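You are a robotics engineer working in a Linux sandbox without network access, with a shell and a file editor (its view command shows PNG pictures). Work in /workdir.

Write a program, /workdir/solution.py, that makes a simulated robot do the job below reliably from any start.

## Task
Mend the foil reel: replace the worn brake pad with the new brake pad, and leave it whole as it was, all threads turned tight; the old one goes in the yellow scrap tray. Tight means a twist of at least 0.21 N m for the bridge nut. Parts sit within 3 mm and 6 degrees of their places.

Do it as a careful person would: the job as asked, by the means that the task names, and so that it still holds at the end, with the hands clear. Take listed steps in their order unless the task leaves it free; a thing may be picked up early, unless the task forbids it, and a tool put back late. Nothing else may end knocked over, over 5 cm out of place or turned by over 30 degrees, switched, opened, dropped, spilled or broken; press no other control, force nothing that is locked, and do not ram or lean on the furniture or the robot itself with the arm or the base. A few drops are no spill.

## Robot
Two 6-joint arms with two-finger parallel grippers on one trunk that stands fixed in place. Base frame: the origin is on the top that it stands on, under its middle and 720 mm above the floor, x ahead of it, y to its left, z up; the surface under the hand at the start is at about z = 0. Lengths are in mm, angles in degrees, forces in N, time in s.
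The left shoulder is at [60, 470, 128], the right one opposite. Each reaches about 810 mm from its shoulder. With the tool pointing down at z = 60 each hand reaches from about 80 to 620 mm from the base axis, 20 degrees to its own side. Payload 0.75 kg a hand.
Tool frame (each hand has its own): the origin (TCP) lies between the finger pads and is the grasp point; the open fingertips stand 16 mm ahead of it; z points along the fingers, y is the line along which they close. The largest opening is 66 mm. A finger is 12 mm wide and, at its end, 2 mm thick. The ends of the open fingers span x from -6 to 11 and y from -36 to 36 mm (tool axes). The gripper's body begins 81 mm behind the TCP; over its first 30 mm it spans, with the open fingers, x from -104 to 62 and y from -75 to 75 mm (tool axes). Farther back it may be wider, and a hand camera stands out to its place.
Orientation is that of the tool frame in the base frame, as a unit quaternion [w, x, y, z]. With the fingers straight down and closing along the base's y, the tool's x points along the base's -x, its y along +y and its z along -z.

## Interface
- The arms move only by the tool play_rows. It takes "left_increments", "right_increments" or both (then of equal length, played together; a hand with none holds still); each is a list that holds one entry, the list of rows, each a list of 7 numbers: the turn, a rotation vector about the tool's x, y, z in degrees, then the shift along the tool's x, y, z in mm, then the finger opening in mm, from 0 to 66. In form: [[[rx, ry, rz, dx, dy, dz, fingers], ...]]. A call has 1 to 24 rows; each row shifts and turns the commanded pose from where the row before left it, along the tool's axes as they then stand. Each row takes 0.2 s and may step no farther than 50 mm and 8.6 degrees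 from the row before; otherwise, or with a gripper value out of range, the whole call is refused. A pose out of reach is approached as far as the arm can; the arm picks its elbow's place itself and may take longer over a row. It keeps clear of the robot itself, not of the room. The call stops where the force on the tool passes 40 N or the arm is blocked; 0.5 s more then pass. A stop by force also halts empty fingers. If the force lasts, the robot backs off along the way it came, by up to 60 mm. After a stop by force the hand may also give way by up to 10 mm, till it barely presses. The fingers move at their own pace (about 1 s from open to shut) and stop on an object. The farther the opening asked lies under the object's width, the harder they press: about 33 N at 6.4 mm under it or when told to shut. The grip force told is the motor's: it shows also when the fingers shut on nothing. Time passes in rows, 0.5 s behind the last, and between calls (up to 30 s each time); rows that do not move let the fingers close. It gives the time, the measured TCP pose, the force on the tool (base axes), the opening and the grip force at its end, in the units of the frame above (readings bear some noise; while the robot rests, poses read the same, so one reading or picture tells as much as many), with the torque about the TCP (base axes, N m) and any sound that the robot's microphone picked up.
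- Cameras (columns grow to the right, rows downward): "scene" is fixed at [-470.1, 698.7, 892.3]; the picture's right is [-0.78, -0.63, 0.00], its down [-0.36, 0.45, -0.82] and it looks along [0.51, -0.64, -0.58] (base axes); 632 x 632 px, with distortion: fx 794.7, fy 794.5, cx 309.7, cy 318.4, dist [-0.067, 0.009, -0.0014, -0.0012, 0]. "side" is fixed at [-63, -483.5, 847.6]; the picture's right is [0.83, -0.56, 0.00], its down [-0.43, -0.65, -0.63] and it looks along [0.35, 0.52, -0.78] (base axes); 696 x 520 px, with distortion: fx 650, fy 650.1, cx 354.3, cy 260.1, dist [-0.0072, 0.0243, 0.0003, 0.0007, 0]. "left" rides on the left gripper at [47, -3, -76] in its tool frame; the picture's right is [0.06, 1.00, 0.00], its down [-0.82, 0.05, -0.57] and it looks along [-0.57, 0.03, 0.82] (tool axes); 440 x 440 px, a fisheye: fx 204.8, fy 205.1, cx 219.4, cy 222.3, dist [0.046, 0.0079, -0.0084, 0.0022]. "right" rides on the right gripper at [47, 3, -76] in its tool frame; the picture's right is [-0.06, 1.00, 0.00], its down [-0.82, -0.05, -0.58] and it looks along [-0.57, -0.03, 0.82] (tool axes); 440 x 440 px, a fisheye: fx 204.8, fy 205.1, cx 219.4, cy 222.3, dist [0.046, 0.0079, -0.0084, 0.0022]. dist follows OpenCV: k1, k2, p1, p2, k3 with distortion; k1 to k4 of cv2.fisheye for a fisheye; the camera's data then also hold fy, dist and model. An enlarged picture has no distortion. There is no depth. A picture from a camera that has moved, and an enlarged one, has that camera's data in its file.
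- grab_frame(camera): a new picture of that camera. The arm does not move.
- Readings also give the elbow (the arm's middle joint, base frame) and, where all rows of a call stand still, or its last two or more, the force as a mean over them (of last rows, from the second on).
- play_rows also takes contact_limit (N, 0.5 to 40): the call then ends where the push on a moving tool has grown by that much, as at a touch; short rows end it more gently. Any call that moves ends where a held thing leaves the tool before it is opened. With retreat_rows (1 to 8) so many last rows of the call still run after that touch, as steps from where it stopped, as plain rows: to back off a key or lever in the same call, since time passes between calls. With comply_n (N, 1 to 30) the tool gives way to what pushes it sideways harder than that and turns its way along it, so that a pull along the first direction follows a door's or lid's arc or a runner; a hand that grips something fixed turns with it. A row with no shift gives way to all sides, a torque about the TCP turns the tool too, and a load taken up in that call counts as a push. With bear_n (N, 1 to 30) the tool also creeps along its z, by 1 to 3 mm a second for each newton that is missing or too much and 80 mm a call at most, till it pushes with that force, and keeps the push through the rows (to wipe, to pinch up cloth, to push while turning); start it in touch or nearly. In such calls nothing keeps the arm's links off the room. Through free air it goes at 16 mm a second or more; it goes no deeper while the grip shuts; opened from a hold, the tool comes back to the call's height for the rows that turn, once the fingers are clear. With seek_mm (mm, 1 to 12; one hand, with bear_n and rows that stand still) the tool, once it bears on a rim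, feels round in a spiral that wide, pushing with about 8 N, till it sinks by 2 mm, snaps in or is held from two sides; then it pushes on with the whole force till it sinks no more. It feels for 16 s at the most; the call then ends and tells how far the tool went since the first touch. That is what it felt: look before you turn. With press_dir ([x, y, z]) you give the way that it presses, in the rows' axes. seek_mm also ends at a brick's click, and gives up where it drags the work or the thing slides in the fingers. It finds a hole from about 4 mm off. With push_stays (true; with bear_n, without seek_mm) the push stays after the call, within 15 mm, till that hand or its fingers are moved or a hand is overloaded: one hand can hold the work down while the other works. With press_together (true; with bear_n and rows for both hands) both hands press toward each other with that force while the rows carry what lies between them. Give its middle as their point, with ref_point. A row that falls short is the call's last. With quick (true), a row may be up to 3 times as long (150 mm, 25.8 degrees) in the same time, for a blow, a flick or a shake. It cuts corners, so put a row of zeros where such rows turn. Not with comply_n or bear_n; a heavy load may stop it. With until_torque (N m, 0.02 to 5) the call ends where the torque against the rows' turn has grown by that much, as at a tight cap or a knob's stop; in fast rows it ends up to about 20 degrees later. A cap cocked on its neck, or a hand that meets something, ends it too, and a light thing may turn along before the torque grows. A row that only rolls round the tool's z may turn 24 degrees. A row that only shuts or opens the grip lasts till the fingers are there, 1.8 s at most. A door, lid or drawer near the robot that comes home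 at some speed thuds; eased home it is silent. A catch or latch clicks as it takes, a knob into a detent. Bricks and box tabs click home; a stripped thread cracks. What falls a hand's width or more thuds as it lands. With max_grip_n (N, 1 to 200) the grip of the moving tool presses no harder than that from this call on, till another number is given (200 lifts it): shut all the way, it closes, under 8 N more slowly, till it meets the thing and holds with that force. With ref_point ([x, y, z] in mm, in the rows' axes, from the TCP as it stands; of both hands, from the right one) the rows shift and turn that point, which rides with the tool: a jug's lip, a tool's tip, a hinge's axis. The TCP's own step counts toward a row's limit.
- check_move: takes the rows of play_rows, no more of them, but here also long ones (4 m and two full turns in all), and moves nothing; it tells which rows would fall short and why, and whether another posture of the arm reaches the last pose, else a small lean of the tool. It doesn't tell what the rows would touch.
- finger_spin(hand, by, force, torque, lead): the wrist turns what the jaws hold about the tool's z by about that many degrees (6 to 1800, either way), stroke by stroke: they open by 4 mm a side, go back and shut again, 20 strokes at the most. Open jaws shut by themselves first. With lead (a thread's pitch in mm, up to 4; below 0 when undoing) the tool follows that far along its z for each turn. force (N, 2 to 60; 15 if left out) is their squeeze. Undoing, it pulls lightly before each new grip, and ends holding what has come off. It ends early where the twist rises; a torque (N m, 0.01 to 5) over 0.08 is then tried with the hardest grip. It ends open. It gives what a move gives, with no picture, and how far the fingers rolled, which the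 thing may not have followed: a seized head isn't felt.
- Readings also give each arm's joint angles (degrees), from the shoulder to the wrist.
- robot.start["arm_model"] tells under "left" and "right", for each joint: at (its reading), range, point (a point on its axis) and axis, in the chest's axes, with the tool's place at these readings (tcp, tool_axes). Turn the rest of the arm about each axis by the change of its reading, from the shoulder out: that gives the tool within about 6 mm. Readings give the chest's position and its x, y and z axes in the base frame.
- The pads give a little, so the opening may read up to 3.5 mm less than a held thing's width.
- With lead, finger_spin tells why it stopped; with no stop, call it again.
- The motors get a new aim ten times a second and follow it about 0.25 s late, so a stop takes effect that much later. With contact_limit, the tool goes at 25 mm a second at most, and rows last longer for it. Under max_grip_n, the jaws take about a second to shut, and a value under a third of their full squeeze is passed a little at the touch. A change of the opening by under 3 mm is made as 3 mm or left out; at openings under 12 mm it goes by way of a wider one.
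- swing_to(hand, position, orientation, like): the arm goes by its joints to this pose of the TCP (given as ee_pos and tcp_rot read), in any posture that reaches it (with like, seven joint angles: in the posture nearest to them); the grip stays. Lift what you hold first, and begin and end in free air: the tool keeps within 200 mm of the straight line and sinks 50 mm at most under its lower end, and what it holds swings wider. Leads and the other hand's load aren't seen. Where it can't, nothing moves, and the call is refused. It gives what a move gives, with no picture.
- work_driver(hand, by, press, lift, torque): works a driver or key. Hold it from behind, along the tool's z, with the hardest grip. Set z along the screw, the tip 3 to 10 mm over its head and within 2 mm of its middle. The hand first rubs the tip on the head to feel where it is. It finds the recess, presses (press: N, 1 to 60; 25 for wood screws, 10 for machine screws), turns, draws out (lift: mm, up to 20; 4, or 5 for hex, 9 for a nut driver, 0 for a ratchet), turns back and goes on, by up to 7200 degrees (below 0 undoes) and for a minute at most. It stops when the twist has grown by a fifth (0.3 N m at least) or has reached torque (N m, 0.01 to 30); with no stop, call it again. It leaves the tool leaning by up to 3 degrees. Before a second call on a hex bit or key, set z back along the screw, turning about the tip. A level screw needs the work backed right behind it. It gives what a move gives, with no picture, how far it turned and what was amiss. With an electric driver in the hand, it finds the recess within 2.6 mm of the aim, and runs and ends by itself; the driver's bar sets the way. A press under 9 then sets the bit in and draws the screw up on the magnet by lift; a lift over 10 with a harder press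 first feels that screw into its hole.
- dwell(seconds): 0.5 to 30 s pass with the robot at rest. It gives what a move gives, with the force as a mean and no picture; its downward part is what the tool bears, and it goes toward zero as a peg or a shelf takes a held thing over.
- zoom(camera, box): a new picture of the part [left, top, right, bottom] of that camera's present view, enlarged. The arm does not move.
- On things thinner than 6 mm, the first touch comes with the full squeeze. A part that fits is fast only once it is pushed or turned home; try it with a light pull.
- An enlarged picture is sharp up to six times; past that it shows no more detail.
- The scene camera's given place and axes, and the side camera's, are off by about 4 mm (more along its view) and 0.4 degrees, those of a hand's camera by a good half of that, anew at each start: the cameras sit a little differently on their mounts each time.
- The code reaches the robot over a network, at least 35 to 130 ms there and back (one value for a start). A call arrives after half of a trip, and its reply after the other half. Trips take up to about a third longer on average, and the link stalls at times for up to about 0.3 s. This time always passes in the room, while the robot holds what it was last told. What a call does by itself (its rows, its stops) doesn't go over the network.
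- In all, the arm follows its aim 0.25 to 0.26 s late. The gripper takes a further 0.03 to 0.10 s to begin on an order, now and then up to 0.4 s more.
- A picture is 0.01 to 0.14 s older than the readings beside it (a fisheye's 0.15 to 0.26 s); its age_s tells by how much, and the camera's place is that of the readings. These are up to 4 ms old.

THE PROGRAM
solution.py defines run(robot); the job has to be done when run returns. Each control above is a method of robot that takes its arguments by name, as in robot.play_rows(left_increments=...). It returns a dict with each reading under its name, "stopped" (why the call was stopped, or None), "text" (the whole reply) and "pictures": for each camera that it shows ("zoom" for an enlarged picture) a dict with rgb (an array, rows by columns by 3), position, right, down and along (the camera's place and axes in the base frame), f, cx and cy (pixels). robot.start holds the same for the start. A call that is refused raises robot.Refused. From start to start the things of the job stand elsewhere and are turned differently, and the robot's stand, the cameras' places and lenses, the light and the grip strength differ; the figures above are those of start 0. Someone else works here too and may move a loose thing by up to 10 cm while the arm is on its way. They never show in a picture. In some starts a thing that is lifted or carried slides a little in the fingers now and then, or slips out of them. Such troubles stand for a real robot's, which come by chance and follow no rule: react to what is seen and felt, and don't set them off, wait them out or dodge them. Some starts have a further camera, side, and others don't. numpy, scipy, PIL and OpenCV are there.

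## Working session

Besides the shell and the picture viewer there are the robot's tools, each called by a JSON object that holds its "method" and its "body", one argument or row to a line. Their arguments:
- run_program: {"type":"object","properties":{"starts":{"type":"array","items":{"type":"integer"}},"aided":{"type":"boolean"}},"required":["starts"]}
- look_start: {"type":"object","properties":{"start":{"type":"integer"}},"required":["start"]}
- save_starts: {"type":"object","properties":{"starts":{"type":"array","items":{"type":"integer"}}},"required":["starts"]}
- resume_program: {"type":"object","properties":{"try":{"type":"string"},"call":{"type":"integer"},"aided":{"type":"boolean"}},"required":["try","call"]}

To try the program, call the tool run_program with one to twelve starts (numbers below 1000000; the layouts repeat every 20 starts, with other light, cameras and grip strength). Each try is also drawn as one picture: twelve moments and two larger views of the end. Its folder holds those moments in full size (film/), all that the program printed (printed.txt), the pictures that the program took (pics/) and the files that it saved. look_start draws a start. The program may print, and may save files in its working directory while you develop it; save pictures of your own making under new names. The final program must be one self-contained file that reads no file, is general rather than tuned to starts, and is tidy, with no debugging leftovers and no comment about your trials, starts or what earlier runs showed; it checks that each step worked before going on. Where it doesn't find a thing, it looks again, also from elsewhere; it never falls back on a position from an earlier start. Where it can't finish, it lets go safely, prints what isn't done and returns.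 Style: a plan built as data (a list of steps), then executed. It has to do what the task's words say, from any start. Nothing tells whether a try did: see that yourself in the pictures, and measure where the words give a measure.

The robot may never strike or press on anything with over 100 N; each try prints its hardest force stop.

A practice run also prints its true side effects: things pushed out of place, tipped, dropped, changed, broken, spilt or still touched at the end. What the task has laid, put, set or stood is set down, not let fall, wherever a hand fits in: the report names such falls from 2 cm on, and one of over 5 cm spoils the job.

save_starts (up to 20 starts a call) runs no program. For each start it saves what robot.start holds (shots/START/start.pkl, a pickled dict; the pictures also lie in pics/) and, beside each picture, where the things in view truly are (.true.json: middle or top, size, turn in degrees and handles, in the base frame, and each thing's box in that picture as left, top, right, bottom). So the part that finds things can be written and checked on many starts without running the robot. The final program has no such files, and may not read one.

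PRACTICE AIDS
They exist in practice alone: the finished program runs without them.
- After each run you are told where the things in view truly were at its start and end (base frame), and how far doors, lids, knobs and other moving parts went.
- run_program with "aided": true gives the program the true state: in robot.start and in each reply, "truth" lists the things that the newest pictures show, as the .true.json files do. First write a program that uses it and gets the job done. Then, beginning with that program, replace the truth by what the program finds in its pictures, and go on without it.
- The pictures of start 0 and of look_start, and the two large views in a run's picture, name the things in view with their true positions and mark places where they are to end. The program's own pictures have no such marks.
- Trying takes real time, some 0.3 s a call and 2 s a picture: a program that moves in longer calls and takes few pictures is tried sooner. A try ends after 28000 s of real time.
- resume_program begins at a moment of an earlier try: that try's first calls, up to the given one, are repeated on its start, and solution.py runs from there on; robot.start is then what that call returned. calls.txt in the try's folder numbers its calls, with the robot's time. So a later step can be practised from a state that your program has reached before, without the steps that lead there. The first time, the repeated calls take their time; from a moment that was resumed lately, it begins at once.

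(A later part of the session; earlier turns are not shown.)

```bash
cd /workdir; cat dev/src/a_geo.py dev/src/b_see.py
```

```text
"""Mend the foil reel: take it apart, change the brake pad, put it together and tighten the bridge nuts.

Things are found by fitting their edges to the pictures. The arms' readings are some millimetres and degrees
off, so each arm learns its errors from how the reel's fixed stand looks to its hand camera. Grips, resting
places and ways are planned from what has been seen. The steps are listed in PLAN, at the end of the file.
"""
import collections
import functools
import itertools
import time

import cv2
import numpy as np
from scipy.spatial import ConvexHull
from scipy.spatial.transform import Rotation


class Trouble(Exception):
    """A step did not work out."""


# ---------------------------------------------------------------- geometry (mm, degrees)

def rot(v):
    return cv2.Rodrigues(np.radians(np.asarray(v, float)))[0]


def rotvec(R):
    return Rotation.from_matrix(R).as_rotvec(degrees=True)


def frame(p=(0, 0, 0), turn=(0, 0, 0)):
    T = np.eye(4)
    T[:3, :3], T[:3, 3] = rot(turn), p
    return T


def twist(v):
    return frame(v[:3], v[3:])


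def untwist(T):
    return np.r_[T[:3, 3], rotvec(T[:3, :3])]


def inv(T):
    M = np.eye(4)
    M[:3, :3], M[:3, 3] = T[:3, :3].T, -T[:3, :3].T @ T[:3, 3]
    return M


def apply(T, P):
    return np.asarray(P, float) @ T[:3, :3].T + T[:3, 3]


def first(items):
    return items[0]


def unit(v):
    return v / (np.linalg.norm(v, axis=-1, keepdims=True) + 1e-12)


def gap(goal, T):
    """Shift and turn, in the outer axes, that lead from T to goal."""
    return np.r_[goal[:3, 3] - T[:3, 3], rotvec(goal[:3, :3] @ T[:3, :3].T)]


def shifted(T, shift, turn=(0, 0, 0)):
    M = T.copy()
    M[:3, :3] = rot(turn) @ T[:3, :3]
    M[:3, 3] += shift
    return M


def raised(T, dz):
    return shifted(T, (0, 0, dz))


def between(A, B, step, turn_step):
    """Poses along the straight way from A (left out) to B."""
    d = gap(B, A)
    n = int(max(1, np.ceil(np.linalg.norm(d[:3]) / step), np.ceil(np.linalg.norm(d[3:]) / turn_step)))
    return [shifted(A, d[:3] * k / n, d[3:] * k / n) for k in range(1, n + 1)]


def downward(p, yaw=0, pitch=0):
    """Tool pose with the fingers down, turned about the vertical and leant about the closing line."""
    return frame(p, (0, 0, yaw)) @ np.diag([-1., 1, -1, 1]) @ frame(turn=(0, pitch, 0))


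def upright(T, z):
    return frame((*T[:2, 3], z), (0, 0, yaw_of(T)))


def spun(T, angle):
    return T @ frame(turn=(0, 0, angle))


def yaw_of(T):
    return np.degrees(np.arctan2(-T[0, 1], T[1, 1]))


def wrapped(angle):
    return (angle + 180) % 360 - 180


def tilt_of(T):
    return np.degrees(np.arccos(np.clip(T[2, 2], -1, 1)))


def spread(*sigmas):
    return np.diag(np.square(np.array(sigmas, float)))


def carry_over(T):
    """Matrix that takes a small twist in T's own axes to the same motion in the outer axes."""
    A = np.kron(np.eye(2), T[:3, :3])
    A[:3, 3:] = np.radians(np.cross(T[:3, 3], T[:3, :3].T).T)
    return A


def ring(x, y, r, z, n):
    a = (np.arange(n) + .5) * 2 * np.pi / n
    return np.c_[x + r * np.cos(a), y + r * np.sin(a), np.full(n, float(z))]


# A solid is a convex body, given by the rows (normal, offset) of its bounding planes.

def hull(P):
    return np.unique(ConvexHull(P).equations.round(6), axis=0)


def box(low, high):
    return np.vstack([np.c_[np.eye(3), -np.array(high, float)], np.c_[-np.eye(3), np.array(low, float)]])


def cylinder(x, y, r, z0, z1):
    n = ring(0, 0, 1, 0, 16)
    return np.vstack([np.c_[n, -r - n[:, 0] * x - n[:, 1] * y], [0, 0, 1, -z1], [0, 0, -1, z0]])


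def moved(solids, T):
    M = inv(T)
    return [E @ M for E in solids]


def hidden(eye, P, solids, shrink=.5):
    """Which of the points P lie behind a solid, seen from eye."""
    out = np.zeros(len(P), bool)
    for E in solids:
        a, b = E[:, :3] @ eye + E[:, 3] + shrink, (P - eye) @ E[:, :3].T
        t = -a / np.where(np.abs(b) < 1e-9, 1e-9, b)
        out |= np.where(b < 0, t, 0).max(1) < np.minimum(np.where(b >= 0, t, 1).min(1), 1)
    return out


def stacked(solids):
    """The solids' planes in one array, filled up with repeats."""
    return np.array([np.resize(E, (max(map(len, solids)), 4)) for E in solids], np.float32)


def clearance(balls, planes):
    """Least distance of the balls (x, y, z, radius) from the stacked solids; below zero inside."""
    flat = planes.reshape(-1, 4)
    d = (flat[:, :3] @ balls[:, :3].T.astype(np.float32) + flat[:, 3:]).reshape(*planes.shape[:2], -1)
    return (d.max(1).min(0) - balls[:, 3]).min()


def as_balls(P, radius=0.):
    return np.c_[P, np.full(len(P), radius)]


def placed(balls, T):
    return np.c_[apply(T, balls[:, :3]), balls[:, 3]]


def mirrored(P):
    return np.vstack([P, np.array(P) * [1, -1, 1]]).astype(float)


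def corners(low, high):
    return np.array(list(itertools.product(*zip(low, high))), float)


# ---------------------------------------------------------------- pictures and edge fitting

# What a thing has more of than its surroundings, as weights on red, green and blue.
TONES = {'blue': (-.5, -.5, 1), 'unblue': (.5, .5, -1), 'red': (1, -1, 0), 'warm': (1, 0, -1),
         'green': (-.5, 1, -.5), 'yellow': (.5, .5, -1), 'light': (.33, .34, .33),
         'dark': (-.33, -.34, -.33), 'any': (0, 0, 0)}


FIXED_CAMERA, PLACED_CAMERA = spread(4, 4, 7, .4, .4, .4), spread(1.5, 1.5, 1.5, .25, .25, .25)


class View:
    """A picture with its lens and place, balanced so that grey things are grey."""

    def __init__(self, picture):
        self.f = np.array([picture['f'], picture.get('fy', picture['f'])])
        self.c = np.array([picture['cx'], picture['cy']])
        self.model, self.dist = picture.get('model'), picture.get('dist')
        axes = np.array([picture['right'], picture['down'], picture['along']]).T
        self.pose = frame(picture['position'], rotvec(axes))
        rgb = picture['rgb'].astype(np.float32)
        px = rgb[::3, ::3].reshape(-1, 3)
        px = px[(px.min(1) > 60) & (px.max(1) < 240)]
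        gain = np.ones(3)
        for tolerance in (.35, .15, .08):
            q = px * gain
            grey = q[np.ptp(q, axis=1) < tolerance * q.mean(1)]
            if len(grey) > 50:
                gain = gain / np.median(grey / grey.mean(1, keepdims=True), axis=0)
        self.rgb = (rgb * gain).astype(np.float32)
        self.blinds = self.own_blinds = []  # solids, in the camera's axes, that hide things: all, and the hand's own
        self.doubt = FIXED_CAMERA  # covariance of the pose, in the camera's axes

    def project(self, X):
        if self.model == 'fisheye':
            r = np.hypot(X[..., 0], X[..., 1]) + 1e-9
            t, k = np.arctan2(r, X[..., 2]), self.dist
            q = np.minimum(t, 1.5) ** 2
            xy = X[..., :2] * (t * (1 + q * (k[0] + q * (k[1] + q * (k[2] + q * k[3])))) / r)[..., None]
        else:
            xy = X[..., :2] / np.maximum(X[..., 2:], 1e-3)
            if self.model == 'radial':
                k1, k2, p1, p2, k3 = self.dist
                x, y = xy[..., 0], xy[..., 1]
                q = np.minimum(x * x + y * y, 1)
                g = 1 + q * (k1 + q * (k2 + q * k3))
                xy = np.stack([x * g + 2 * p1 * x * y + p2 * (q + 2 * x * x),
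                               y * g + p1 * (q + 2 * y * y) + 2 * p2 * x * y], -1)
        return xy * self.f + self.c

    def pixels(self, P):
        return self.project(apply(inv(self.pose), P))

    def inside(self, uv, margin=3):
        h, w = self.rgb.shape[:2]
        ok = (uv > margin).all(-1) & (uv < np.array([w, h]) - 1 - margin).all(-1)
        if self.model == 'fisheye':
            ok &= np.linalg.norm(uv - self.c, axis=-1) < 1.17 * self.f[0] - margin
        return ok

    def doubt_at(self, place):
        """The covariance that the camera's own gives to a thing seen at place, in the thing's axes."""
        A = carry_over(inv(place) @ self.pose)
        return A @ self.doubt @ A.T

    def open_field(self):
        """For each fourth pixel, whether it is in the picture and not behind a blind."""
        h, w = self.rgb.shape[:2]
        field = self.inside(np.stack(np.meshgrid(np.arange(0, w, 4), np.arange(0, h, 4)), -1) + 2).astype(np.uint8)
        if self.blinds:
            slopes = np.tan(np.linspace(-1.25, 1.25, 140))
            rays = 500 * unit(np.stack(np.meshgrid(slopes, slopes, [1.]), -1).reshape(-1, 3))
            for u, v in self.project(rays[hidden(np.zeros(3), rays, self.blinds, -1)]) // 4:
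                cv2.circle(field, (int(u), int(v)), 1, 0, -1)
        return field.astype(bool)

    def sample(self, uv):
        u = uv.astype(np.float32)
        return cv2.remap(self.rgb, u[..., 0], u[..., 1], cv2.INTER_LINEAR, borderMode=cv2.BORDER_REPLICATE)


class Shape:
    """The edges by which a thing is known, the solids it is made of, and balls that fill its slender parts."""

    def __init__(self):
        self.marks, self.walls, self.solids, self.balls = [], [], [], []

    def add(self, P, along, inward, tone):
        self.marks.append(np.hstack([P] + [np.broadcast_to(v, P.shape) for v in (along, inward, TONES[tone])]))
        return self

    def rim(self, r, z, tone, hole=False, at=(0, 0)):
        P = ring(*at, r, z, int(10 + 2 * r))
        out = unit(P - [*at, z])
        return self.add(P, np.cross([0, 0, 1], out), out if hole else -out, tone)

    def line(self, a, b, inward, tone, step=3):
        a, b = np.array(a, float), np.array(b, float)
        n = max(2, int(np.linalg.norm(b - a) / step))
        return self.add(a + np.outer((np.arange(n) + .5) / n, b - a), unit(b - a), np.array(inward, float), tone)

    def rectangle(self, x0, x1, y, z, tone, step=3, corner=2):
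        C = np.array([(x0, -y, z), (x1, -y, z), (x1, y, z), (x0, y, z)], float)
        for a, b in zip(C, np.roll(C, -1, 0)):
            t = unit(b - a)
            self.line(a + corner * t, b - corner * t, np.cross([0, 0, 1], t), tone, step)
        return self

    def drum(self, r, z0, z1, tone=None, at=(0, 0)):
        self.solids.append(cylinder(*at, r, z0, z1))
        self.balls.append(as_balls(ring(*at, r, z1, int(5 + r / 2))))
        self.balls += [[*at, z, r] for z in np.arange(z1 - r, z0, -max(r, 6))[:-1]]
        if tone:
            self.walls.append((np.array(at), r, z0, z1, tone))
        return self

    def block(self, x, y, z0, z1):
        self.solids.append(box((-x, -y, z0), (x, y, z1)))
        self.balls.append(as_balls(np.vstack(Shape().rectangle(-x, x, y, z1, 'any', 10, -4).marks)[:, :3]))
        return self

    def join(self, other, T):
        self.solids += moved(other.solids, T)
        return self

    def size(self):
        return sum(map(len, self.marks))

    def edges(self, eye):
        """All edge points, with the outlines that the round walls show toward eye."""
        outline = Shape()
        for at, r, z0, z1, tone in self.walls:
            d = eye[:2] - at
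            if np.linalg.norm(d) > 1.2 * r:
                for side in (-1, 1):
                    a = np.arctan2(d[1], d[0]) + side * np.arccos(r / np.linalg.norm(d))
                    n = np.array([np.cos(a), np.sin(a), 0])
                    outline.line(r * n + [*at, z0], r * n + [*at, z1], -n, tone)
        return np.vstack(self.marks + outline.marks)


def find_edges(view, shape, T, reach):
    """For each visible edge point of shape (at T in the camera's axes), the likeliest steps across it."""
    eye = inv(T)[:3, 3]
    E = shape.edges(eye)
    X = apply(T, E[:, :3])
    uv = view.project(X)
    ok = view.inside(uv) & (X[:, 2] > 5)
    ok[ok] = ~hidden(eye, E[ok, :3], shape.solids)
    ok[ok] = ~hidden(np.zeros(3), X[ok], view.blinds, -1)
    E, X, uv = E[ok], X[ok], uv[ok]
    if len(E) < 6:
        return None
    along = view.project(X + .1 * E[:, 3:6] @ T[:3, :3].T) - uv
    weight, along = np.clip(15 * np.linalg.norm(along, axis=1), .3, 1), unit(along)
    normal = np.c_[-along[:, 1], along[:, 0]]
    inward = view.project(X + .1 * E[:, 6:9] @ T[:3, :3].T) - uv
    normal *= np.sign(np.sum(normal * inward, 1) + 1e-9)[:, None]
    k = np.arange(-reach - 1.5, reach + 1.6, .5)
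    at = uv[:, None] + k[None, :, None] * normal[:, None]
    profile = sum(view.sample(at + j * along[:, None]) for j in (-1, 0, 1)) / 3
    change, level = profile[:, 4:] - profile[:, :-4], (profile[:, 4:] + profile[:, :-4]).mean(2) / 2 + 25
    step = np.einsum('nkc,nc->nk', change, E[:, 9:])
    free = ~E[:, 9:].any(1)
    step[free] = np.linalg.norm(change[free], axis=2) * .58
    step *= view.inside(at[:, 2:-2], 1)
    a, b, c = step[:, :-2], step[:, 1:-1], step[:, 2:]
    contrast = np.maximum(b, 0) / level[:, 1:-1]
    strength = ((b > a) & (b >= c)) * contrast ** 2 / (contrast ** 2 + .12 ** 2)
    offset = k[3:-3] + .25 * (a - c) / np.minimum(a - 2 * b + c, -1e-6)
    best = np.argsort(-strength, axis=1)[:, :5]
    strength = np.take_along_axis(strength, best, 1)
    return E[:, :3], uv, normal, weight, strength, np.take_along_axis(offset, best, 1) * (strength > 0)


WIDE, NEAR, FINE = ((30, 16), (16, 7), (7, 2.5), (3, .9)), ((12, 5), (5, 2), (3, .9)), ((5, 2), (3, .9))


class Fit:
    """The pose that lays a shape's edges best on a picture, from a guess and its covariance."""

    def __init__(self, view, shape, guess, doubt, passes=NEAR):
        start = T = inv(view.pose) @ guess
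        prior = np.linalg.inv(doubt)
        self.pose, self.knowledge, self.support, self.count = guess, np.zeros((6, 6)), 0., 0
        for reach, width in passes:
            found = find_edges(view, shape, T, reach)
            if found is None:
                return
            P, uv0, normal, weight, strength, offset = found
            for sigma in np.geomspace(width, max(.6, width / 3), 6):
                X = apply(T, P)
                uv = view.project(X)
                G = np.stack([np.sum((view.project(X + .01 * a) - uv) * normal, 1) * 100 for a in T[:3, :3].T], 1)
                J = np.c_[G, np.radians(np.cross(P, G))]
                miss = offset - np.sum((uv - uv0) * normal, 1)[:, None]
                match = strength * np.exp(-.5 * (miss / sigma) ** 2)
                match /= match.sum(1, keepdims=True) + .15
                w = weight / (3 * sigma ** 2)
                H = (J.T * (match.sum(1) * w)) @ J
                pull = J.T @ ((match * miss).sum(1) * w) - prior @ untwist(inv(start) @ T)
                T = T @ twist(np.linalg.solve(H + prior, pull))
        self.pose, self.knowledge, self.count = view.pose @ T, H, len(P)
        self.support = np.average(match.sum(1), weights=weight)
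        self.points, self.matches = P, match.sum(1)  #D


def outline_score(view, outline, places, step):
    """For each place (x, y, z, yaw), how plainly the outline shows there, and how much of it is in view."""
    E = np.vstack(outline.marks)
    E = E[np.linspace(0, len(E) - 1, 44).astype(int)]
    P = np.vstack([E[:, :3] + .8 * step * E[:, 6:9], E[:, :3] - .8 * step * E[:, 6:9]])
    field, to_camera = view.open_field(), inv(view.pose)
    score, share = np.zeros(len(places)), np.zeros(len(places))
    alike = [np.flatnonzero(places[:, 3] == yaw) for yaw in np.unique(places[:, 3])]
    for chosen in [batch for group in alike for batch in np.array_split(group, 1 + len(group) // 5000)]:
        turned = P @ rot((0, 0, places[chosen[0], 3])).T
        X = (places[chosen, :3] @ to_camera[:3, :3].T)[:, None] + apply(to_camera, turned)
        uv = view.project(X.astype(np.float32))
        cell = np.clip(uv // 4, 0, np.array(field.shape[::-1]) - 1).astype(int)
        seen = np.logical_and(*np.split(field[cell[..., 1], cell[..., 0]] & (X[..., 2] > 5), 2, 1))
        inner, outer = np.split(view.sample(uv), 2, 1)
        change = np.where(E[:, 9:].any(1), np.einsum('nkc,kc->nk', inner - outer, E[:, 9:]),
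                          .58 * np.linalg.norm(inner - outer, axis=2))
        contrast = change / ((inner + outer).mean(2) / 2 + 25)
        score[chosen] = (seen * contrast / np.hypot(contrast, .2)).mean(1)
        share[chosen] = seen.mean(1)
    return score, share


def search(views, thing, spots, tries=6):
    """How well the likeliest pose of a thing at one of spots fits, and that pose."""
    if len(spots) == 0:
        return 0., None
    places = np.vstack([np.c_[spots, np.full(len(spots), yaw)] for yaw in thing.yaws])
    score, share = np.sum([outline_score(view, thing.outline, places, thing.step) for view in views], 0)
    score, found = score / (share + .4), []
    turn = np.ptp(thing.yaws) / max(1, len(thing.yaws) - 1) / 2 + .01
    for _ in range(tries):
        x, y, z, yaw = places[score.argmax()]
        near = np.hypot(*(places[:, :2] - (x, y)).T) < 2.5 * thing.step
        score[near & (np.abs(places[:, 3] - yaw) <= 4 * turn)] = -1
        doubt = spread(thing.step, thing.step, .3, .1, .1, turn)
        found.append(fit_lying(views, thing, frame((x, y, z), (0, 0, yaw)), doubt))
    return max(found, key=first)


def fit_lying(views, thing, place, doubt):
    """Fit a thing that lies near a place on the floor; gives how well it fits in its best views, and its pose."""
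    guess, A = place @ thing.lie, carry_over(inv(thing.lie))
    fits = [Fit(view, thing.shape, guess, A @ doubt @ A.T + view.doubt_at(guess), WIDE) for view in views]
    merit = np.array([fit.support * min(1, fit.count / thing.shape.size() / .5) for fit in fits])
    offsets = np.array([untwist(inv(place) @ fit.pose @ inv(thing.lie)) for fit in fits])
    middle = offsets[merit.argmax()]
    merit[np.linalg.norm(offsets[:, :2] - middle[:2], axis=1) > 15] = 0
    place = place @ twist(np.average(offsets, 0, merit ** 6 + 1e-12) * [1, 1, 0, 0, 0, 1])
    return np.sort(merit)[-thing.witnesses:].mean(), place @ thing.lie
```

```bash
cd /workdir; cat dev/src/c_models.py dev/src/d_arm.py
```

```text
# ---------------------------------------------------------------- the hand and the things

MOUNTS = {'left': twist([46.891, -2.791, -75.288, -28.084, -26.437, 83.679]),
          'right': twist([46.853, 2.216, -75.648, -26.884, -28.538, 90.251])}
FULL_OPEN = 66


def finger_edges(opening):
    shape = Shape()
    A, B, inner, outer = np.array([[8.6, .13, 16.55], [-1.4, -.08, 15.95], [-24.6, 6.5, -48.4], [15.1, 19.1, -19.4]])
    for side in (-1, 1):
        def on(p):
            return p * [1, side, 1] + [0, side * opening / 2, 0]
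        shape.line(on(.85 * A + .15 * B), on(.85 * B + .15 * A), (0, side, 0), 'dark', 1)
        shape.line(on(.97 * B + .03 * inner), on(inner), (0, side, 0), 'dark', 2)
        shape.line(on(.97 * A + .03 * outer + [0, .5, 0]), on(.8 * outer + .2 * A), (-1, 0, 0), 'dark', 2)
    return shape


BLADE = np.array([[8.6, 0, 16.5], [-1.4, 0, 16], [8.6, 1.5, 16.5], [-1.4, 1.5, 16], [-28, 7.5, -56], [-28, 27.5, -56],
                  [19, 6, -38], [19, 27.5, -38], [19, 7.5, -70], [19, 27.5, -70], [-20, 8, -70], [-20, 27.5, -70]])
KNUCKLE = np.array([[x, y, z] for y in (7, 27.5) for x, z in ((18, -36), (26, -42), (28, -50), (24, -57), (10, -50))])


FINGER = np.vstack([BLADE, KNUCKLE])
HAND_BODY = (corners((-14, -75, -83), (12, 75, -74)),                                                 # rail
             mirrored([(x, y, z) for x, y in ((-31, 20), (-21, 75), (20, 75), (37, 20)) for z in (-83.5, -104)]),
             np.vstack([apply(MOUNTS['left'], corners((-8, -8, -17), (8, 8, 0))) * [1, 0, 1] + [0, y, 0]
                        for y in (-11, 11)]),                                                          # camera
             mirrored([(x, 23, z) for x, z in ((-30, -106), (-104, -98), (-116, -122), (-78, -143), (-30, -138))]),
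             np.vstack([ring(0, 0, 40, z, 8) for z in (-104, -150, -190, -228)]))                      # wrist
FINGERTIP = 16


def fingers(opening, *pieces):
    return [P * [1, side, 1] + [0, side * opening / 2, 0] for side in (-1, 1) for P in pieces]


@functools.lru_cache(None)
def finger_solids(opening):
    return [hull(P) for P in fingers(opening, BLADE, KNUCKLE)] + [box((-25, -75, -100), (22, 75, -71))]


@functools.lru_cache(None)
def hand_shape(opening):
    shape, pieces = Shape(), fingers(opening, FINGER) + list(HAND_BODY)
    shape.balls, shape.solids = [as_balls(P) for P in pieces], [hull(P) for P in pieces]
    return shape


# The reel's frame stands on the table under the spindle, with y along the bridge.
STUD_Y, STUD_TOP, SPINDLE_TOP, NUT_HOME, NUT_LOOSE, THREAD_PITCH = 80, 135.5, 121, 122, 129.5, 1.25


def stand_shape():
    """What stays of the reel when all loose parts are off: plate, label, bolts, rollers, posts, spindle."""
    shape = Shape().rectangle(-50.3, 50.3, 108.5, 7.5, 'blue').rectangle(-46.3, -32.7, 26.4, 8, 'light', 2.5, 1)
    for side in (-1, 1):
        for x in (-39.3, 39.3):
            shape.rim(5.4, 10, 'unblue', at=(x, side * 97.4))
        roller, post = (37.9, side * 66.1), (0, side * STUD_Y)
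        shape.drum(6.8, 30, 83.6, 'light', roller).rim(6.8, 83.6, 'light', at=roller).drum(3, 83.6, 88, at=roller)
        shape.drum(7, 10, 112, 'any', post).drum(4, 112, STUD_TOP, at=post)
    return shape.block(50.3, 108.5, -1, 7.5).drum(23, 7, 18).drum(5, 18, 108).drum(3.7, 104, SPINDLE_TOP)


def whole_reel():
    shape = stand_shape()
    for side in (-1, 1):
        at = (0, side * STUD_Y)
        shape.drum(13.5, 122, 135, at=at).rim(13.5, 135, 'dark', at=at).rim(13.5, 122, 'dark', at=at)
    shape.rectangle(-15, 15, 95, 122, 'any', 4).rim(5.7, 122, 'light', True).block(15, 95, 112, 122)
    return shape.drum(27, 32, 82).drum(29, 27, 32).drum(29, 82, 86).rim(29.4, 85.2, 'red')


def leaflet_shape():
    shape, foot, top, half = Shape(), np.array([-96.5, 0, 2]), np.array([46, 0, 264]), np.array([0, 210, 0])
    shape.line(foot - half, foot + half, unit(top - foot), 'light', 8)
    for side in (-1, 1):
        shape.line(foot + side * half, top + side * half, (0, -side, 0), 'light', 8)
    shape.line(top - half, top + half, unit(foot - top), 'light', 12)
    shape.balls.append(as_balls(np.vstack(shape.marks)[:, :3]))
    shape.solids.append(hull(mirrored([foot + half, top + half, (-96.5, 210, -1), (96.5, 210, -1)])))
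    return shape


def tray_shape():
    shape = Shape().rectangle(-50, 50, 60, 28, 'yellow', 4, 9)
    shape.balls.append(as_balls(np.vstack(Shape().rectangle(-48, 48, 58, 26, 'any', 5).marks)[:, :3], 2))
    return shape


class Thing:
    """Something on the table. A search for it goes by its outline, in steps of the given length and over
    the given yaws, and counts so many views as witnesses. Its footprint is a rectangle (half) grown by radius."""

    def __init__(self, name, shape, outline, step, yaws=(0,), half=(0, 0), radius=0, margin=4, witnesses=2):
        self.name, self.shape, self.outline, self.step, self.yaws = name, shape, outline, step, np.array(yaws, float)
        self.half, self.radius, self.margin, self.witnesses = np.array(half), radius, margin, witnesses
        self.pose = self.where = None  # where is 'reel', 'table', 'tray' or 'hand', or None while it is not known
        self.dropped = False
        self.lie, self.on_side = np.eye(4), None  # its pose over the floor; the thing that it looks like when toppled

    @property
    def toppled(self):
        return tilt_of(self.pose) > 60

    def distance(self, xy):
        local = (xy - self.pose[:2, 3]) @ self.pose[:2, :2]
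        return np.linalg.norm(np.maximum(np.abs(local) - self.half, 0), axis=-1) - self.radius


def fixtures():
    reel = Thing('reel', whole_reel(), Shape().rectangle(-50, 50, 108, 7.5, 'blue'), 12, range(-90, 90, 10), (50, 108),
                 witnesses=1)
    leaflet = Thing('leaflet', leaflet_shape(), leaflet_shape(), 18, range(-64, 65, 8), (96, 210), margin=10)
    return reel, leaflet, Thing('scrap tray', tray_shape(), tray_shape(), 10, range(-90, 90, 15), (50, 60))


class Part(Thing):
    """A loose part of the reel, with its origin under its middle. seat is its place in the reel's frame, mouth the
    height of the tip that it slides onto, width what the fingers span, grip their tips' height over its bottom."""

    spins, resting_yaws = sorted(range(-180, 180, 10), key=abs), (0,)
    leans = [(0, 0, 0)] + [(way * pitch, 0, 0) for pitch in (8, 14, 17, 21, 26, 32, 38, 45, 52) for way in (1, -1)]

    def __init__(self, name, shape, outline, radius, height, seat, width, grip, mouth=SPINDLE_TOP, spare=16):
        super().__init__(name, shape, outline, max(3, radius / 5), radius=radius)
        self.height, self.seat, self.width, self.grip, self.mouth = height, frame(seat), width, grip, mouth
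        self.open = min(FULL_OPEN, width + spare)
        self.hold = None  # its pose in the frame of the tool that holds it

    def may_topple(self, tone):
        r, h = self.width / 2 - .5, self.height
        shape = Shape().drum(r - .1, 0, h, tone).rim(r, 0, tone).rim(r, h, tone)
        self.on_side = Thing(self.name, shape, Shape().rectangle(-h / 2, h / 2, r, r, tone, 2), 3, range(0, 180, 15))
        self.on_side.lie = frame((-h / 2, 0, r), (0, 90, 0))
        return self

    def hold_for(self, pitch, roll, yaw):
        lowest = 5 * abs(np.sin(np.radians(pitch))) + self.width / 2 * abs(np.sin(np.radians(roll)))
        past_axis = -3 * np.sign(pitch) * self.toppled
        tool = downward((past_axis, 0, self.grip + lowest), yaw, pitch) @ frame(turn=(roll, 0, 0))
        return inv(tool @ frame((0 if isinstance(self, Nut) else -1.5, 0, -FINGERTIP)))


class Bar(Part):
    spins, resting_yaws = (0,), range(-180, 180, 30)
    leans = sorted(itertools.product((0, 12, -12, 24, -24, 36, -36, 45, -45), (0, 4, -4, 8, -8), (90, -90)),
                   key=lambda lean: abs(lean[0]) + 6 * abs(lean[1]))

    def __init__(self):
        outline = Shape().rectangle(-15, 15, 95, 10, 'any', 4)
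        shape = Shape().rectangle(-15, 15, 95, 10, 'any', 4).block(15, 95, 0, 10).rim(5.7, 10, 'any', True)
        for side in (-1, 1):
            shape.rim(4.6, 10, 'any', True, (0, side * STUD_Y))
        super().__init__('bridge bar', shape, outline, radius=15, height=10,
                         seat=(0, 0, 112), width=30, grip=1.5, mouth=STUD_TOP, spare=20)
        self.half, self.step, self.yaws = np.array([0, 80]), 7, np.arange(-90., 90, 6)


class Nut(Part):
    """Its seat rises and sinks with the turns that it is given."""

    def __init__(self, name, side):
        shape = Shape().drum(13.25, 0, 12.7).rim(13.35, 12.7, 'dark').rim(13.35, 0, 'dark').rim(4.4, 12.7, 'any', True)
        super().__init__(name, shape, Shape().rim(14, 6, 'dark'), radius=14, height=13,
                         seat=(0, side * STUD_Y, NUT_HOME), width=28, grip=5, mouth=STUD_TOP, spare=14)
        self.may_topple('dark')


def pad(name, tone):
    shape = Shape().drum(25, 0, 9).rim(25, 9, tone).rim(25, 0, tone).rim(5.75, 9, tone, True)
    return Part(name, shape, Shape().rim(25, 5, tone), radius=25, height=9, seat=(0, 0, 18), width=50, grip=2, spare=9)


def all_parts():
    hub = Shape().drum(29, 0, 5).drum(12, 5, 52).rim(29.1, 5, 'any').rim(12, 51.5, 'any').rim(5.6, 53, 'light', True)
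    roll = Shape().drum(27, 0, 50).rim(27, 50, 'warm').rim(27, 0, 'warm').rim(12.55, 50, 'light', True)
    flange = Shape().drum(29, 0, 4).drum(14, 4, 14).rim(29.1, 4, 'red').rim(13.9, 14, 'any').rim(5.6, 14, 'red', True)
    spring = Shape().drum(9.4, 0, 15).rim(9.4, 15, 'green').rim(9.4, 0, 'green').rim(5.5, 15, 'green', True)
    parts = [
        pad('worn pad', 'any'), pad('new pad', 'warm'), Bar(), Nut('left nut', 1), Nut('right nut', -1),
        Part('hub', hub, Shape().rim(29, 5, 'any'), radius=29, height=53, seat=(0, 0, 27), width=24, grip=30),
        Part('foil roll', roll, Shape().rim(27, 50, 'warm'), radius=27, height=50, seat=(0, 0, 32), width=54, grip=30,
             mouth=80),
        Part('flange', flange, Shape().rim(29, 4, 'red'), radius=29, height=14, seat=(0, 0, 82), width=28, grip=6.5),
        Part('spring', spring, Shape().rim(9.5, 9, 'green'), radius=9.5, height=15, seat=(0, 0, 96), width=19,
             grip=4).may_topple('green'),
    ]
    return {part.name: part for part in parts}


# ---------------------------------------------------------------- an arm that learns its own errors

class Chain:
    """Kinematics of one arm by its joint readings."""

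    def __init__(self, model, chest):
        self.used = [i for i, axis in enumerate(model['axis']) if np.linalg.norm(axis) > .5]
        self.q0 = np.array(model['at'])[self.used]
        self.limits = np.array(model['range'])[self.used]
        self.axes = unit(np.array(model['axis'])[self.used]) @ chest[:3, :3].T
        self.points = apply(chest, np.array(model['point'])[self.used])
        self.tool = chest @ frame(model['tcp'], rotvec(np.array(model['tool_axes']).T))
        self.shoulder, elbow, wrist = self.points[[1, 2, 4]]
        self.wrist = apply(inv(self.tool), wrist)
        self.span = np.linalg.norm(elbow - self.shoulder) + np.linalg.norm(wrist - elbow)

    def forward(self, q):
        """The tool's pose, its Jacobian and a point on each joint's axis."""
        T, M, axes, points = np.eye(4), np.eye(4), np.empty((6, 3)), np.empty((6, 3))
        for j, (axis, point) in enumerate(zip(self.axes, self.points)):
            axes[j], points[j] = T[:3, :3] @ axis, T[:3, :3] @ point + T[:3, 3]
            M[:3, :3] = rot(axis * (q[j] - self.q0[j]))
            M[:3, 3] = point - M[:3, :3] @ point
            T = T @ M
        T = T @ self.tool
        return T, np.vstack([np.radians(np.cross(axes, T[:3, 3] - points)).T, axes.T]), points

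    def inverse(self, goal, q):
        """Joint angles near q that give the pose, or None."""
        for _ in range(25):
            T, J, _ = self.forward(q)
            miss = gap(goal, T)
            if np.abs(miss).max() < .005:
                return q
            d = np.linalg.solve(J.T @ J + 1e-4 * np.eye(6), J.T @ miss)
            q = q + d * min(1, 25 / np.abs(d).max())
        return None


class Arm:
    """Poses are true ones. The errors of the readings are learnt from pictures of the reel:
    an offset for each joint, a misplaced foot, and a rest at the tool that fades as the arm moves on."""

    SLACK = np.array([.27, .62, .35, .05, .08, .4])   # how far a joint's aim must lead before the joint follows
    TRIFLE = np.array([.07, .08, .15, 0, 0, .2])      # joint errors not worth turning back for
    SPARE = np.array([1, 3, 14, 5, 3, 5])             # what a plan leaves free before each joint's limit
    WAIST_STOP = 76.                                  # farther in, the arm meets the robot's body
    WRIST_STOP = 10.                                  # straighter, the wrist may flip over
    REST = spread(.6, .6, .6, .2, .2, .2)

    def __init__(self, robot, side):
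        self.robot, self.side, self.sign = robot, side, 1 if side == 'left' else -1
        start = robot.start
        chest = frame(start['chest position'], rotvec(np.array(start['chest axes']).T))
        self.chain = Chain(start['arm_model'][side], chest)
        self.low, self.high = self.chain.limits[:, 0] + [3, 3, 12, 3, 3, 3], self.chain.limits[:, 1] - 3
        self.high[0], self.low[4] = self.WAIST_STOP, self.WRIST_STOP
        self.mount = MOUNTS[side]
        self.errors = np.zeros(18)
        self.doubt = spread(1.5, 1, 1.5, 3.5, 3.5, 3.5, 8, 8, 3, 1, .5, 1, .6, .6, .6, .2, .2, .2)
        self.grip, self.load, self.q = FULL_OPEN, None, None
        self.read(start)
        self.aim, self.trail = self.q.copy(), np.zeros(6)
        self.home = self.joints_for(downward((240, self.sign * 390, 220), -30 * self.sign))

    # -- where the arm is

    def read(self, reply):
        self.reply = reply
        w, x, y, z = reply[self.side + '_tcp_rot']
        told = frame(reply[self.side + '_ee_pos'], Rotation.from_quat([x, y, z, w]).as_rotvec(degrees=True))
        self.opening = reply[self.side + '_opening']
        self.take_place(told, np.array(reply[self.side + '_joint angles'])[self.chain.used])

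    def take_place(self, told, near):
        q = self.chain.inverse(told, near)
        q = near if q is None else q
        if self.q is not None:
            way = gap(told, self.chain.forward(self.q)[0])
            keep = np.exp(-np.linalg.norm(way[:3]) / 150 - np.linalg.norm(way[3:]) / 60)
            fade = np.r_[np.ones(12), np.full(6, keep)]
            self.errors, self.doubt = self.errors * fade, self.doubt * np.outer(fade, fade)
            self.doubt[12:, 12:] += (1 - keep ** 2) * self.REST
        self.q = q

    def pose_at(self, q):
        return twist(self.errors[6:12]) @ self.chain.forward(q + self.errors[:6])[0] @ twist(self.errors[12:])

    @property
    def pose(self):
        return self.pose_at(self.q)

    @property
    def away(self):
        return np.abs(self.q - self.home).max() > 5

    def waist_for(self, goal):
        """The first joint's angle for a pose, and the wrist's distance from the shoulder."""
        out = apply(inv(twist(self.errors[6:12])) @ goal, self.chain.wrist) - self.chain.shoulder
        return np.degrees(np.arctan2(-self.sign * out[1], out[0])) - self.errors[0], np.linalg.norm(out)

    def may_reach(self, goal):
        waist, distance = self.waist_for(goal)
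        return waist < self.WAIST_STOP and distance < self.chain.span - 4

    def joints_for(self, goal, near=None, spare=0):
        """The readings at which the tool truly stands at goal, or None if it can't."""
        waist = self.waist_for(goal)[0]
        seed = np.array([waist, 0, 80, 0, 100, waist + self.sign * yaw_of(goal)]) if near is None else near
        on_chain = inv(twist(self.errors[6:12])) @ goal @ inv(twist(self.errors[12:]))
        q = self.chain.inverse(on_chain, seed + self.errors[:6])
        if q is None:
            return None
        q = wrapped(q - self.errors[:6]) if near is None else q - self.errors[:6]
        return q if self.leeway(q) > spare else None

    def leeway(self, q):
        """How far the joints are from their limits, in units of SPARE."""
        return (np.minimum(q - self.low, self.high - q) / self.SPARE).min()

    def forearm(self, q):
        elbow, wrist = apply(twist(self.errors[6:12]), self.chain.forward(q + self.errors[:6])[2][[2, 4]])
        return as_balls(np.linspace(elbow, wrist, 8), 38)

    def torque_about(self, point):
        """The torque on the tool about the vertical through point."""
        lever = (self.pose[:3, 3] - point) / 1000
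        return self.reply[self.side + '_ft_torque'][2] + np.cross(lever, self.reply[self.side + '_force'])[2]

    # -- looking

    def look(self):
        time.sleep(.25)  # the picture is older than the readings
        view = View(self.robot.grab_frame(camera=self.side)['pictures'][self.side])
        self.take_place(view.pose @ inv(MOUNTS[self.side]), self.q)
        view.pose = self.pose @ self.mount
        view.blinds = view.own_blinds = moved(finger_solids(round(self.opening)), inv(self.mount))
        A = self.sensitivity(view.pose)
        view.doubt = A @ self.doubt @ A.T
        return view

    def find_mount(self):
        """Find the camera's place on the hand from the fingers in its picture; tells whether they showed."""
        view = self.look()
        view.pose, view.blinds = MOUNTS[self.side], []
        to_tool = carry_over(view.pose)
        fit = Fit(view, finger_edges(self.opening), np.eye(4), to_tool @ spread(2.5, 2.5, 2.5, .2, .2, .2) @ to_tool.T,
                  ((16, 8), (8, 3), (3, .9)))
        log('mount', self.side, fit.support, untwist(fit.pose))  #D
        if fit.support > .5:
            self.mount = inv(fit.pose) @ view.pose
        return fit.support > .5

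    def sensitivity(self, place):
        """How a thing that truly stands at place seems to move, in its own axes, with each error."""
        T, J, _ = self.chain.forward(self.q + self.errors[:6])
        about_tool = carry_over(frame(T[:3, 3])) @ J
        return -carry_over(inv(place)) @ np.hstack([about_tool, np.eye(6), carry_over(T)])

    def learn(self, view, shape, place):
        """Fit a shape whose place is known, and learn from where it seems to be; tells whether it showed."""
        A = self.sensitivity(place)
        on_camera = carry_over(inv(place) @ view.pose)
        doubt = A @ self.doubt @ A.T + on_camera @ spread(.15, .15, .25, .05, .05, .05) @ on_camera.T
        if doubt[0, 0] + doubt[1, 1] > 6 ** 2:
            guesses = [shifted(place, (x, y, 0)) for x in (0, -20, 20) for y in (0, -20, 20)]
            fit = max((Fit(view, shape, guess, doubt, WIDE) for guess in guesses), key=lambda fit: fit.support)
        else:
            fit = Fit(view, shape, place, doubt, NEAR)
        note(view, fit, 'learn', self.side, untwist(inv(place) @ fit.pose))  #D
        if fit.support < .45 or fit.count < 30:
            return False
        gain = self.doubt @ A.T @ np.linalg.inv(doubt)
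        self.errors = self.errors + gain @ untwist(inv(place) @ fit.pose)
        self.doubt = self.doubt - gain @ (doubt - np.linalg.inv(np.linalg.inv(doubt) + fit.knowledge)) @ gain.T
        view.pose, view.doubt = self.pose @ self.mount, PLACED_CAMERA
        return True

    def see_load(self, view):
        """Find anew how the held part sits between the fingers."""
        part = self.load
        if not self.holds(part):
            raise Trouble(f'the {part.name} has left the fingers')
        view.blinds, A = view.own_blinds, carry_over(inv(part.hold) @ frame((0, 0, FINGERTIP - 3)))
        doubt = A @ spread(2, .6, 2, .5, 2.5, .5) @ A.T
        fit = Fit(view, part.shape, self.pose @ part.hold, doubt, NEAR)
        slid = Fit(view, part.shape, self.pose @ part.hold, 9 * doubt, WIDE)
        fit = slid if slid.support > fit.support + .06 else fit
        note(view, fit, 'load', part.name, untwist(inv(part.hold) @ inv(self.pose) @ fit.pose), untwist(fit.pose), truly(part))  #D
        if fit.support > .4:
            part.hold = inv(self.pose) @ fit.pose

    # -- moving

    def rows_to(self, aims):
        rows, T = [], self.chain.forward(self.aim)[0]
        for aim in aims:
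            for step in between(T, self.chain.forward(aim)[0], 45, 8):
                d = untwist(inv(T) @ step)
                rows.append([*map(float, d[3:]), *map(float, d[:3]), float(self.grip)])
                T = step
        return rows

    def play(self, rows, aim, free, **options):
        """Play rows that end at the joint aim; tells whether they ran through or were ended by until_torque.
        In free air, learn by how much the joints trail their aim."""
        for i in range(0, len(rows), 24):
            self.read(self.robot.play_rows(**{self.side + '_increments': [rows[i:i + 24]]}, **options))
            stop = self.reply['stopped']
            if stop:
                self.aim = self.q
                if 'torque grew' in stop:
                    return False
                raise Trouble(f'the {self.side} arm was {stop.split(";")[0]}')
            if 'out of reach' in self.reply['text']:
                self.aim = self.q + self.trail
                raise Trouble(f'the {self.side} arm fell short')
        self.aim = aim
        if free:
            self.trail = np.clip(self.trail, aim - self.q - self.SLACK, aim - self.q + self.SLACK)
        return True

    def run_joints(self, path, free=True, **options):
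        """Lead the joints through the angles in path, taking up their slack at each turning back."""
        aims, q = [], self.q
        slack = np.clip(self.aim - self.q - self.trail, -self.SLACK, self.SLACK)
        for goal in path:
            wanted = np.sign(goal - q) * self.SLACK
            goes = (np.abs(goal - q) > self.TRIFLE) | (np.abs(wanted - slack) < .15)
            q, slack = np.where(goes, goal, q), np.where(goes, wanted, slack)
            aims.append(q + self.trail + slack)
        return self.play(self.rows_to(aims), aims[-1], free, **options)

    def move(self, *goals, step=12, **options):
        """Go along straight lines, by step in each row."""
        path, q, T = [], self.q, self.pose
        for goal in goals:
            for pose in between(T, goal, step, 7):
                q = self.joints_for(pose, q, -.6)
                if q is None:
                    raise Trouble(f'the {self.side} arm cannot reach {goal[:3, 3].round()}')
                path.append(q)
            T = goal
        return self.run_joints(path, **options)

    def swing(self, stations, step=30):
        """The joint angles, row by row, on straight lines in joint space through stations."""
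        path = [stations[0]]
        for a, b in zip(stations, stations[1:]):
            speed = np.array([self.chain.forward(q)[1] @ (b - a) for q in (a, (a + b) / 2, b)])
            rows = np.linalg.norm(speed.reshape(3, 2, 3), axis=2) / [step, 7]
            path += list(np.linspace(a, b, int(np.ceil(rows.max())) + 1)[1:])
        return path

    def drawn_up(self, q, lift, fold=0):
        """q with the shoulder lifted and the elbow folded, the tool leaning as before where it can."""
        return np.clip(q + [0, -lift, fold, 0, lift - fold, 0], self.low, self.high)

    def detours(self, goal):
        """Joint angles by way of which the arm might get to goal, the plainest first."""
        for lift in ((5, 0), (10, 0), (17, 0), (26, 0), (20, 25), (36, 0), (40, 40)):
            yield from (self.drawn_up(q, *lift) for q in (self.q, goal))
        yield self.drawn_up(self.home, 10)
        chance = np.random.default_rng(0)
        for _ in range(80):
            yield self.drawn_up(self.q + chance.random(6) * (goal - self.q), *chance.uniform((0, -20), (50, 45)))
            for q in (self.q, goal):
                yield self.drawn_up(q + chance.normal(0, (4, 0, 0, 5, 5, 15)), *chance.uniform((0, -5), (12, 12)))

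    def settle(self, goal, tolerance, tries):
        """Nudge the tool till it rests at goal. What counts most is where its load then stands in plan."""
        hold, lever = (self.load.hold, self.load.half.max() + 10) if self.load else (np.eye(4), 40)
        weights = np.array([1, 1, .25 if self.load else .5, .6, .6, np.radians(lever)])
        for attempt in range(tries + 1):
            miss = gap(goal @ hold, self.pose @ hold) * weights
            size = max(np.linalg.norm(miss[:3]), np.linalg.norm(miss[3:]))
            trace(self, attempt, miss / weights, size)  #D
            if size < tolerance + .03 * attempt or attempt == tries:
                return
            to_load = carry_over(frame(-self.pose[:3, :3] @ hold[:3, 3]))
            J = to_load @ self.chain.forward(self.q + self.errors[:6])[1] * weights[:, None]
            d = np.linalg.solve(J.T @ J + .05 * np.eye(6), J.T @ miss)
            taken_up = np.abs(np.sign(d) * self.SLACK - (self.aim - self.q - self.trail)) < .15
            J = J * ((np.abs(d) > self.TRIFLE) | taken_up)
            self.run_joints([self.q + .8 * np.linalg.solve(J.T @ J + .05 * np.eye(6), J.T @ miss)])

    def ease(self):
        """Stop pressing on what the tool has met."""
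        self.run_joints([self.q], free=False)

    def roll(self, angle, rise, pace, **options):
        """Turn the last joint alone, anticlockwise as seen from above, while the hand rises."""
        n = int(abs(angle) / pace) + 1
        goal = self.chain.forward(self.aim)[0] @ frame((0, 0, -rise), (0, 0, -angle))
        aim = self.chain.inverse(goal, self.aim + [0, 0, 0, 0, 0, self.sign * angle])
        row = [0, 0, float(-angle / n), 0, 0, float(-rise / n), float(self.grip)]
        return self.play([row] * n, aim, False, **options)

        if opening != self.grip:
            self.grip = opening
            self.play([[0, 0, 0, 0, 0, 0, float(opening)]], self.aim, False, max_grip_n=200)

    def holds(self, part):
        return self.grip < part.width and -4.5 < self.opening - part.width < 3

    def clamp(self, part):
        self.set_grip(max(part.width - 9, 12.5))
        log('clamp', part.name, self.opening, self.reply[self.side + '_gripper_force'])  #D
        if not self.holds(part):
            raise Trouble(f'the fingers do not hold the {part.name}')
```

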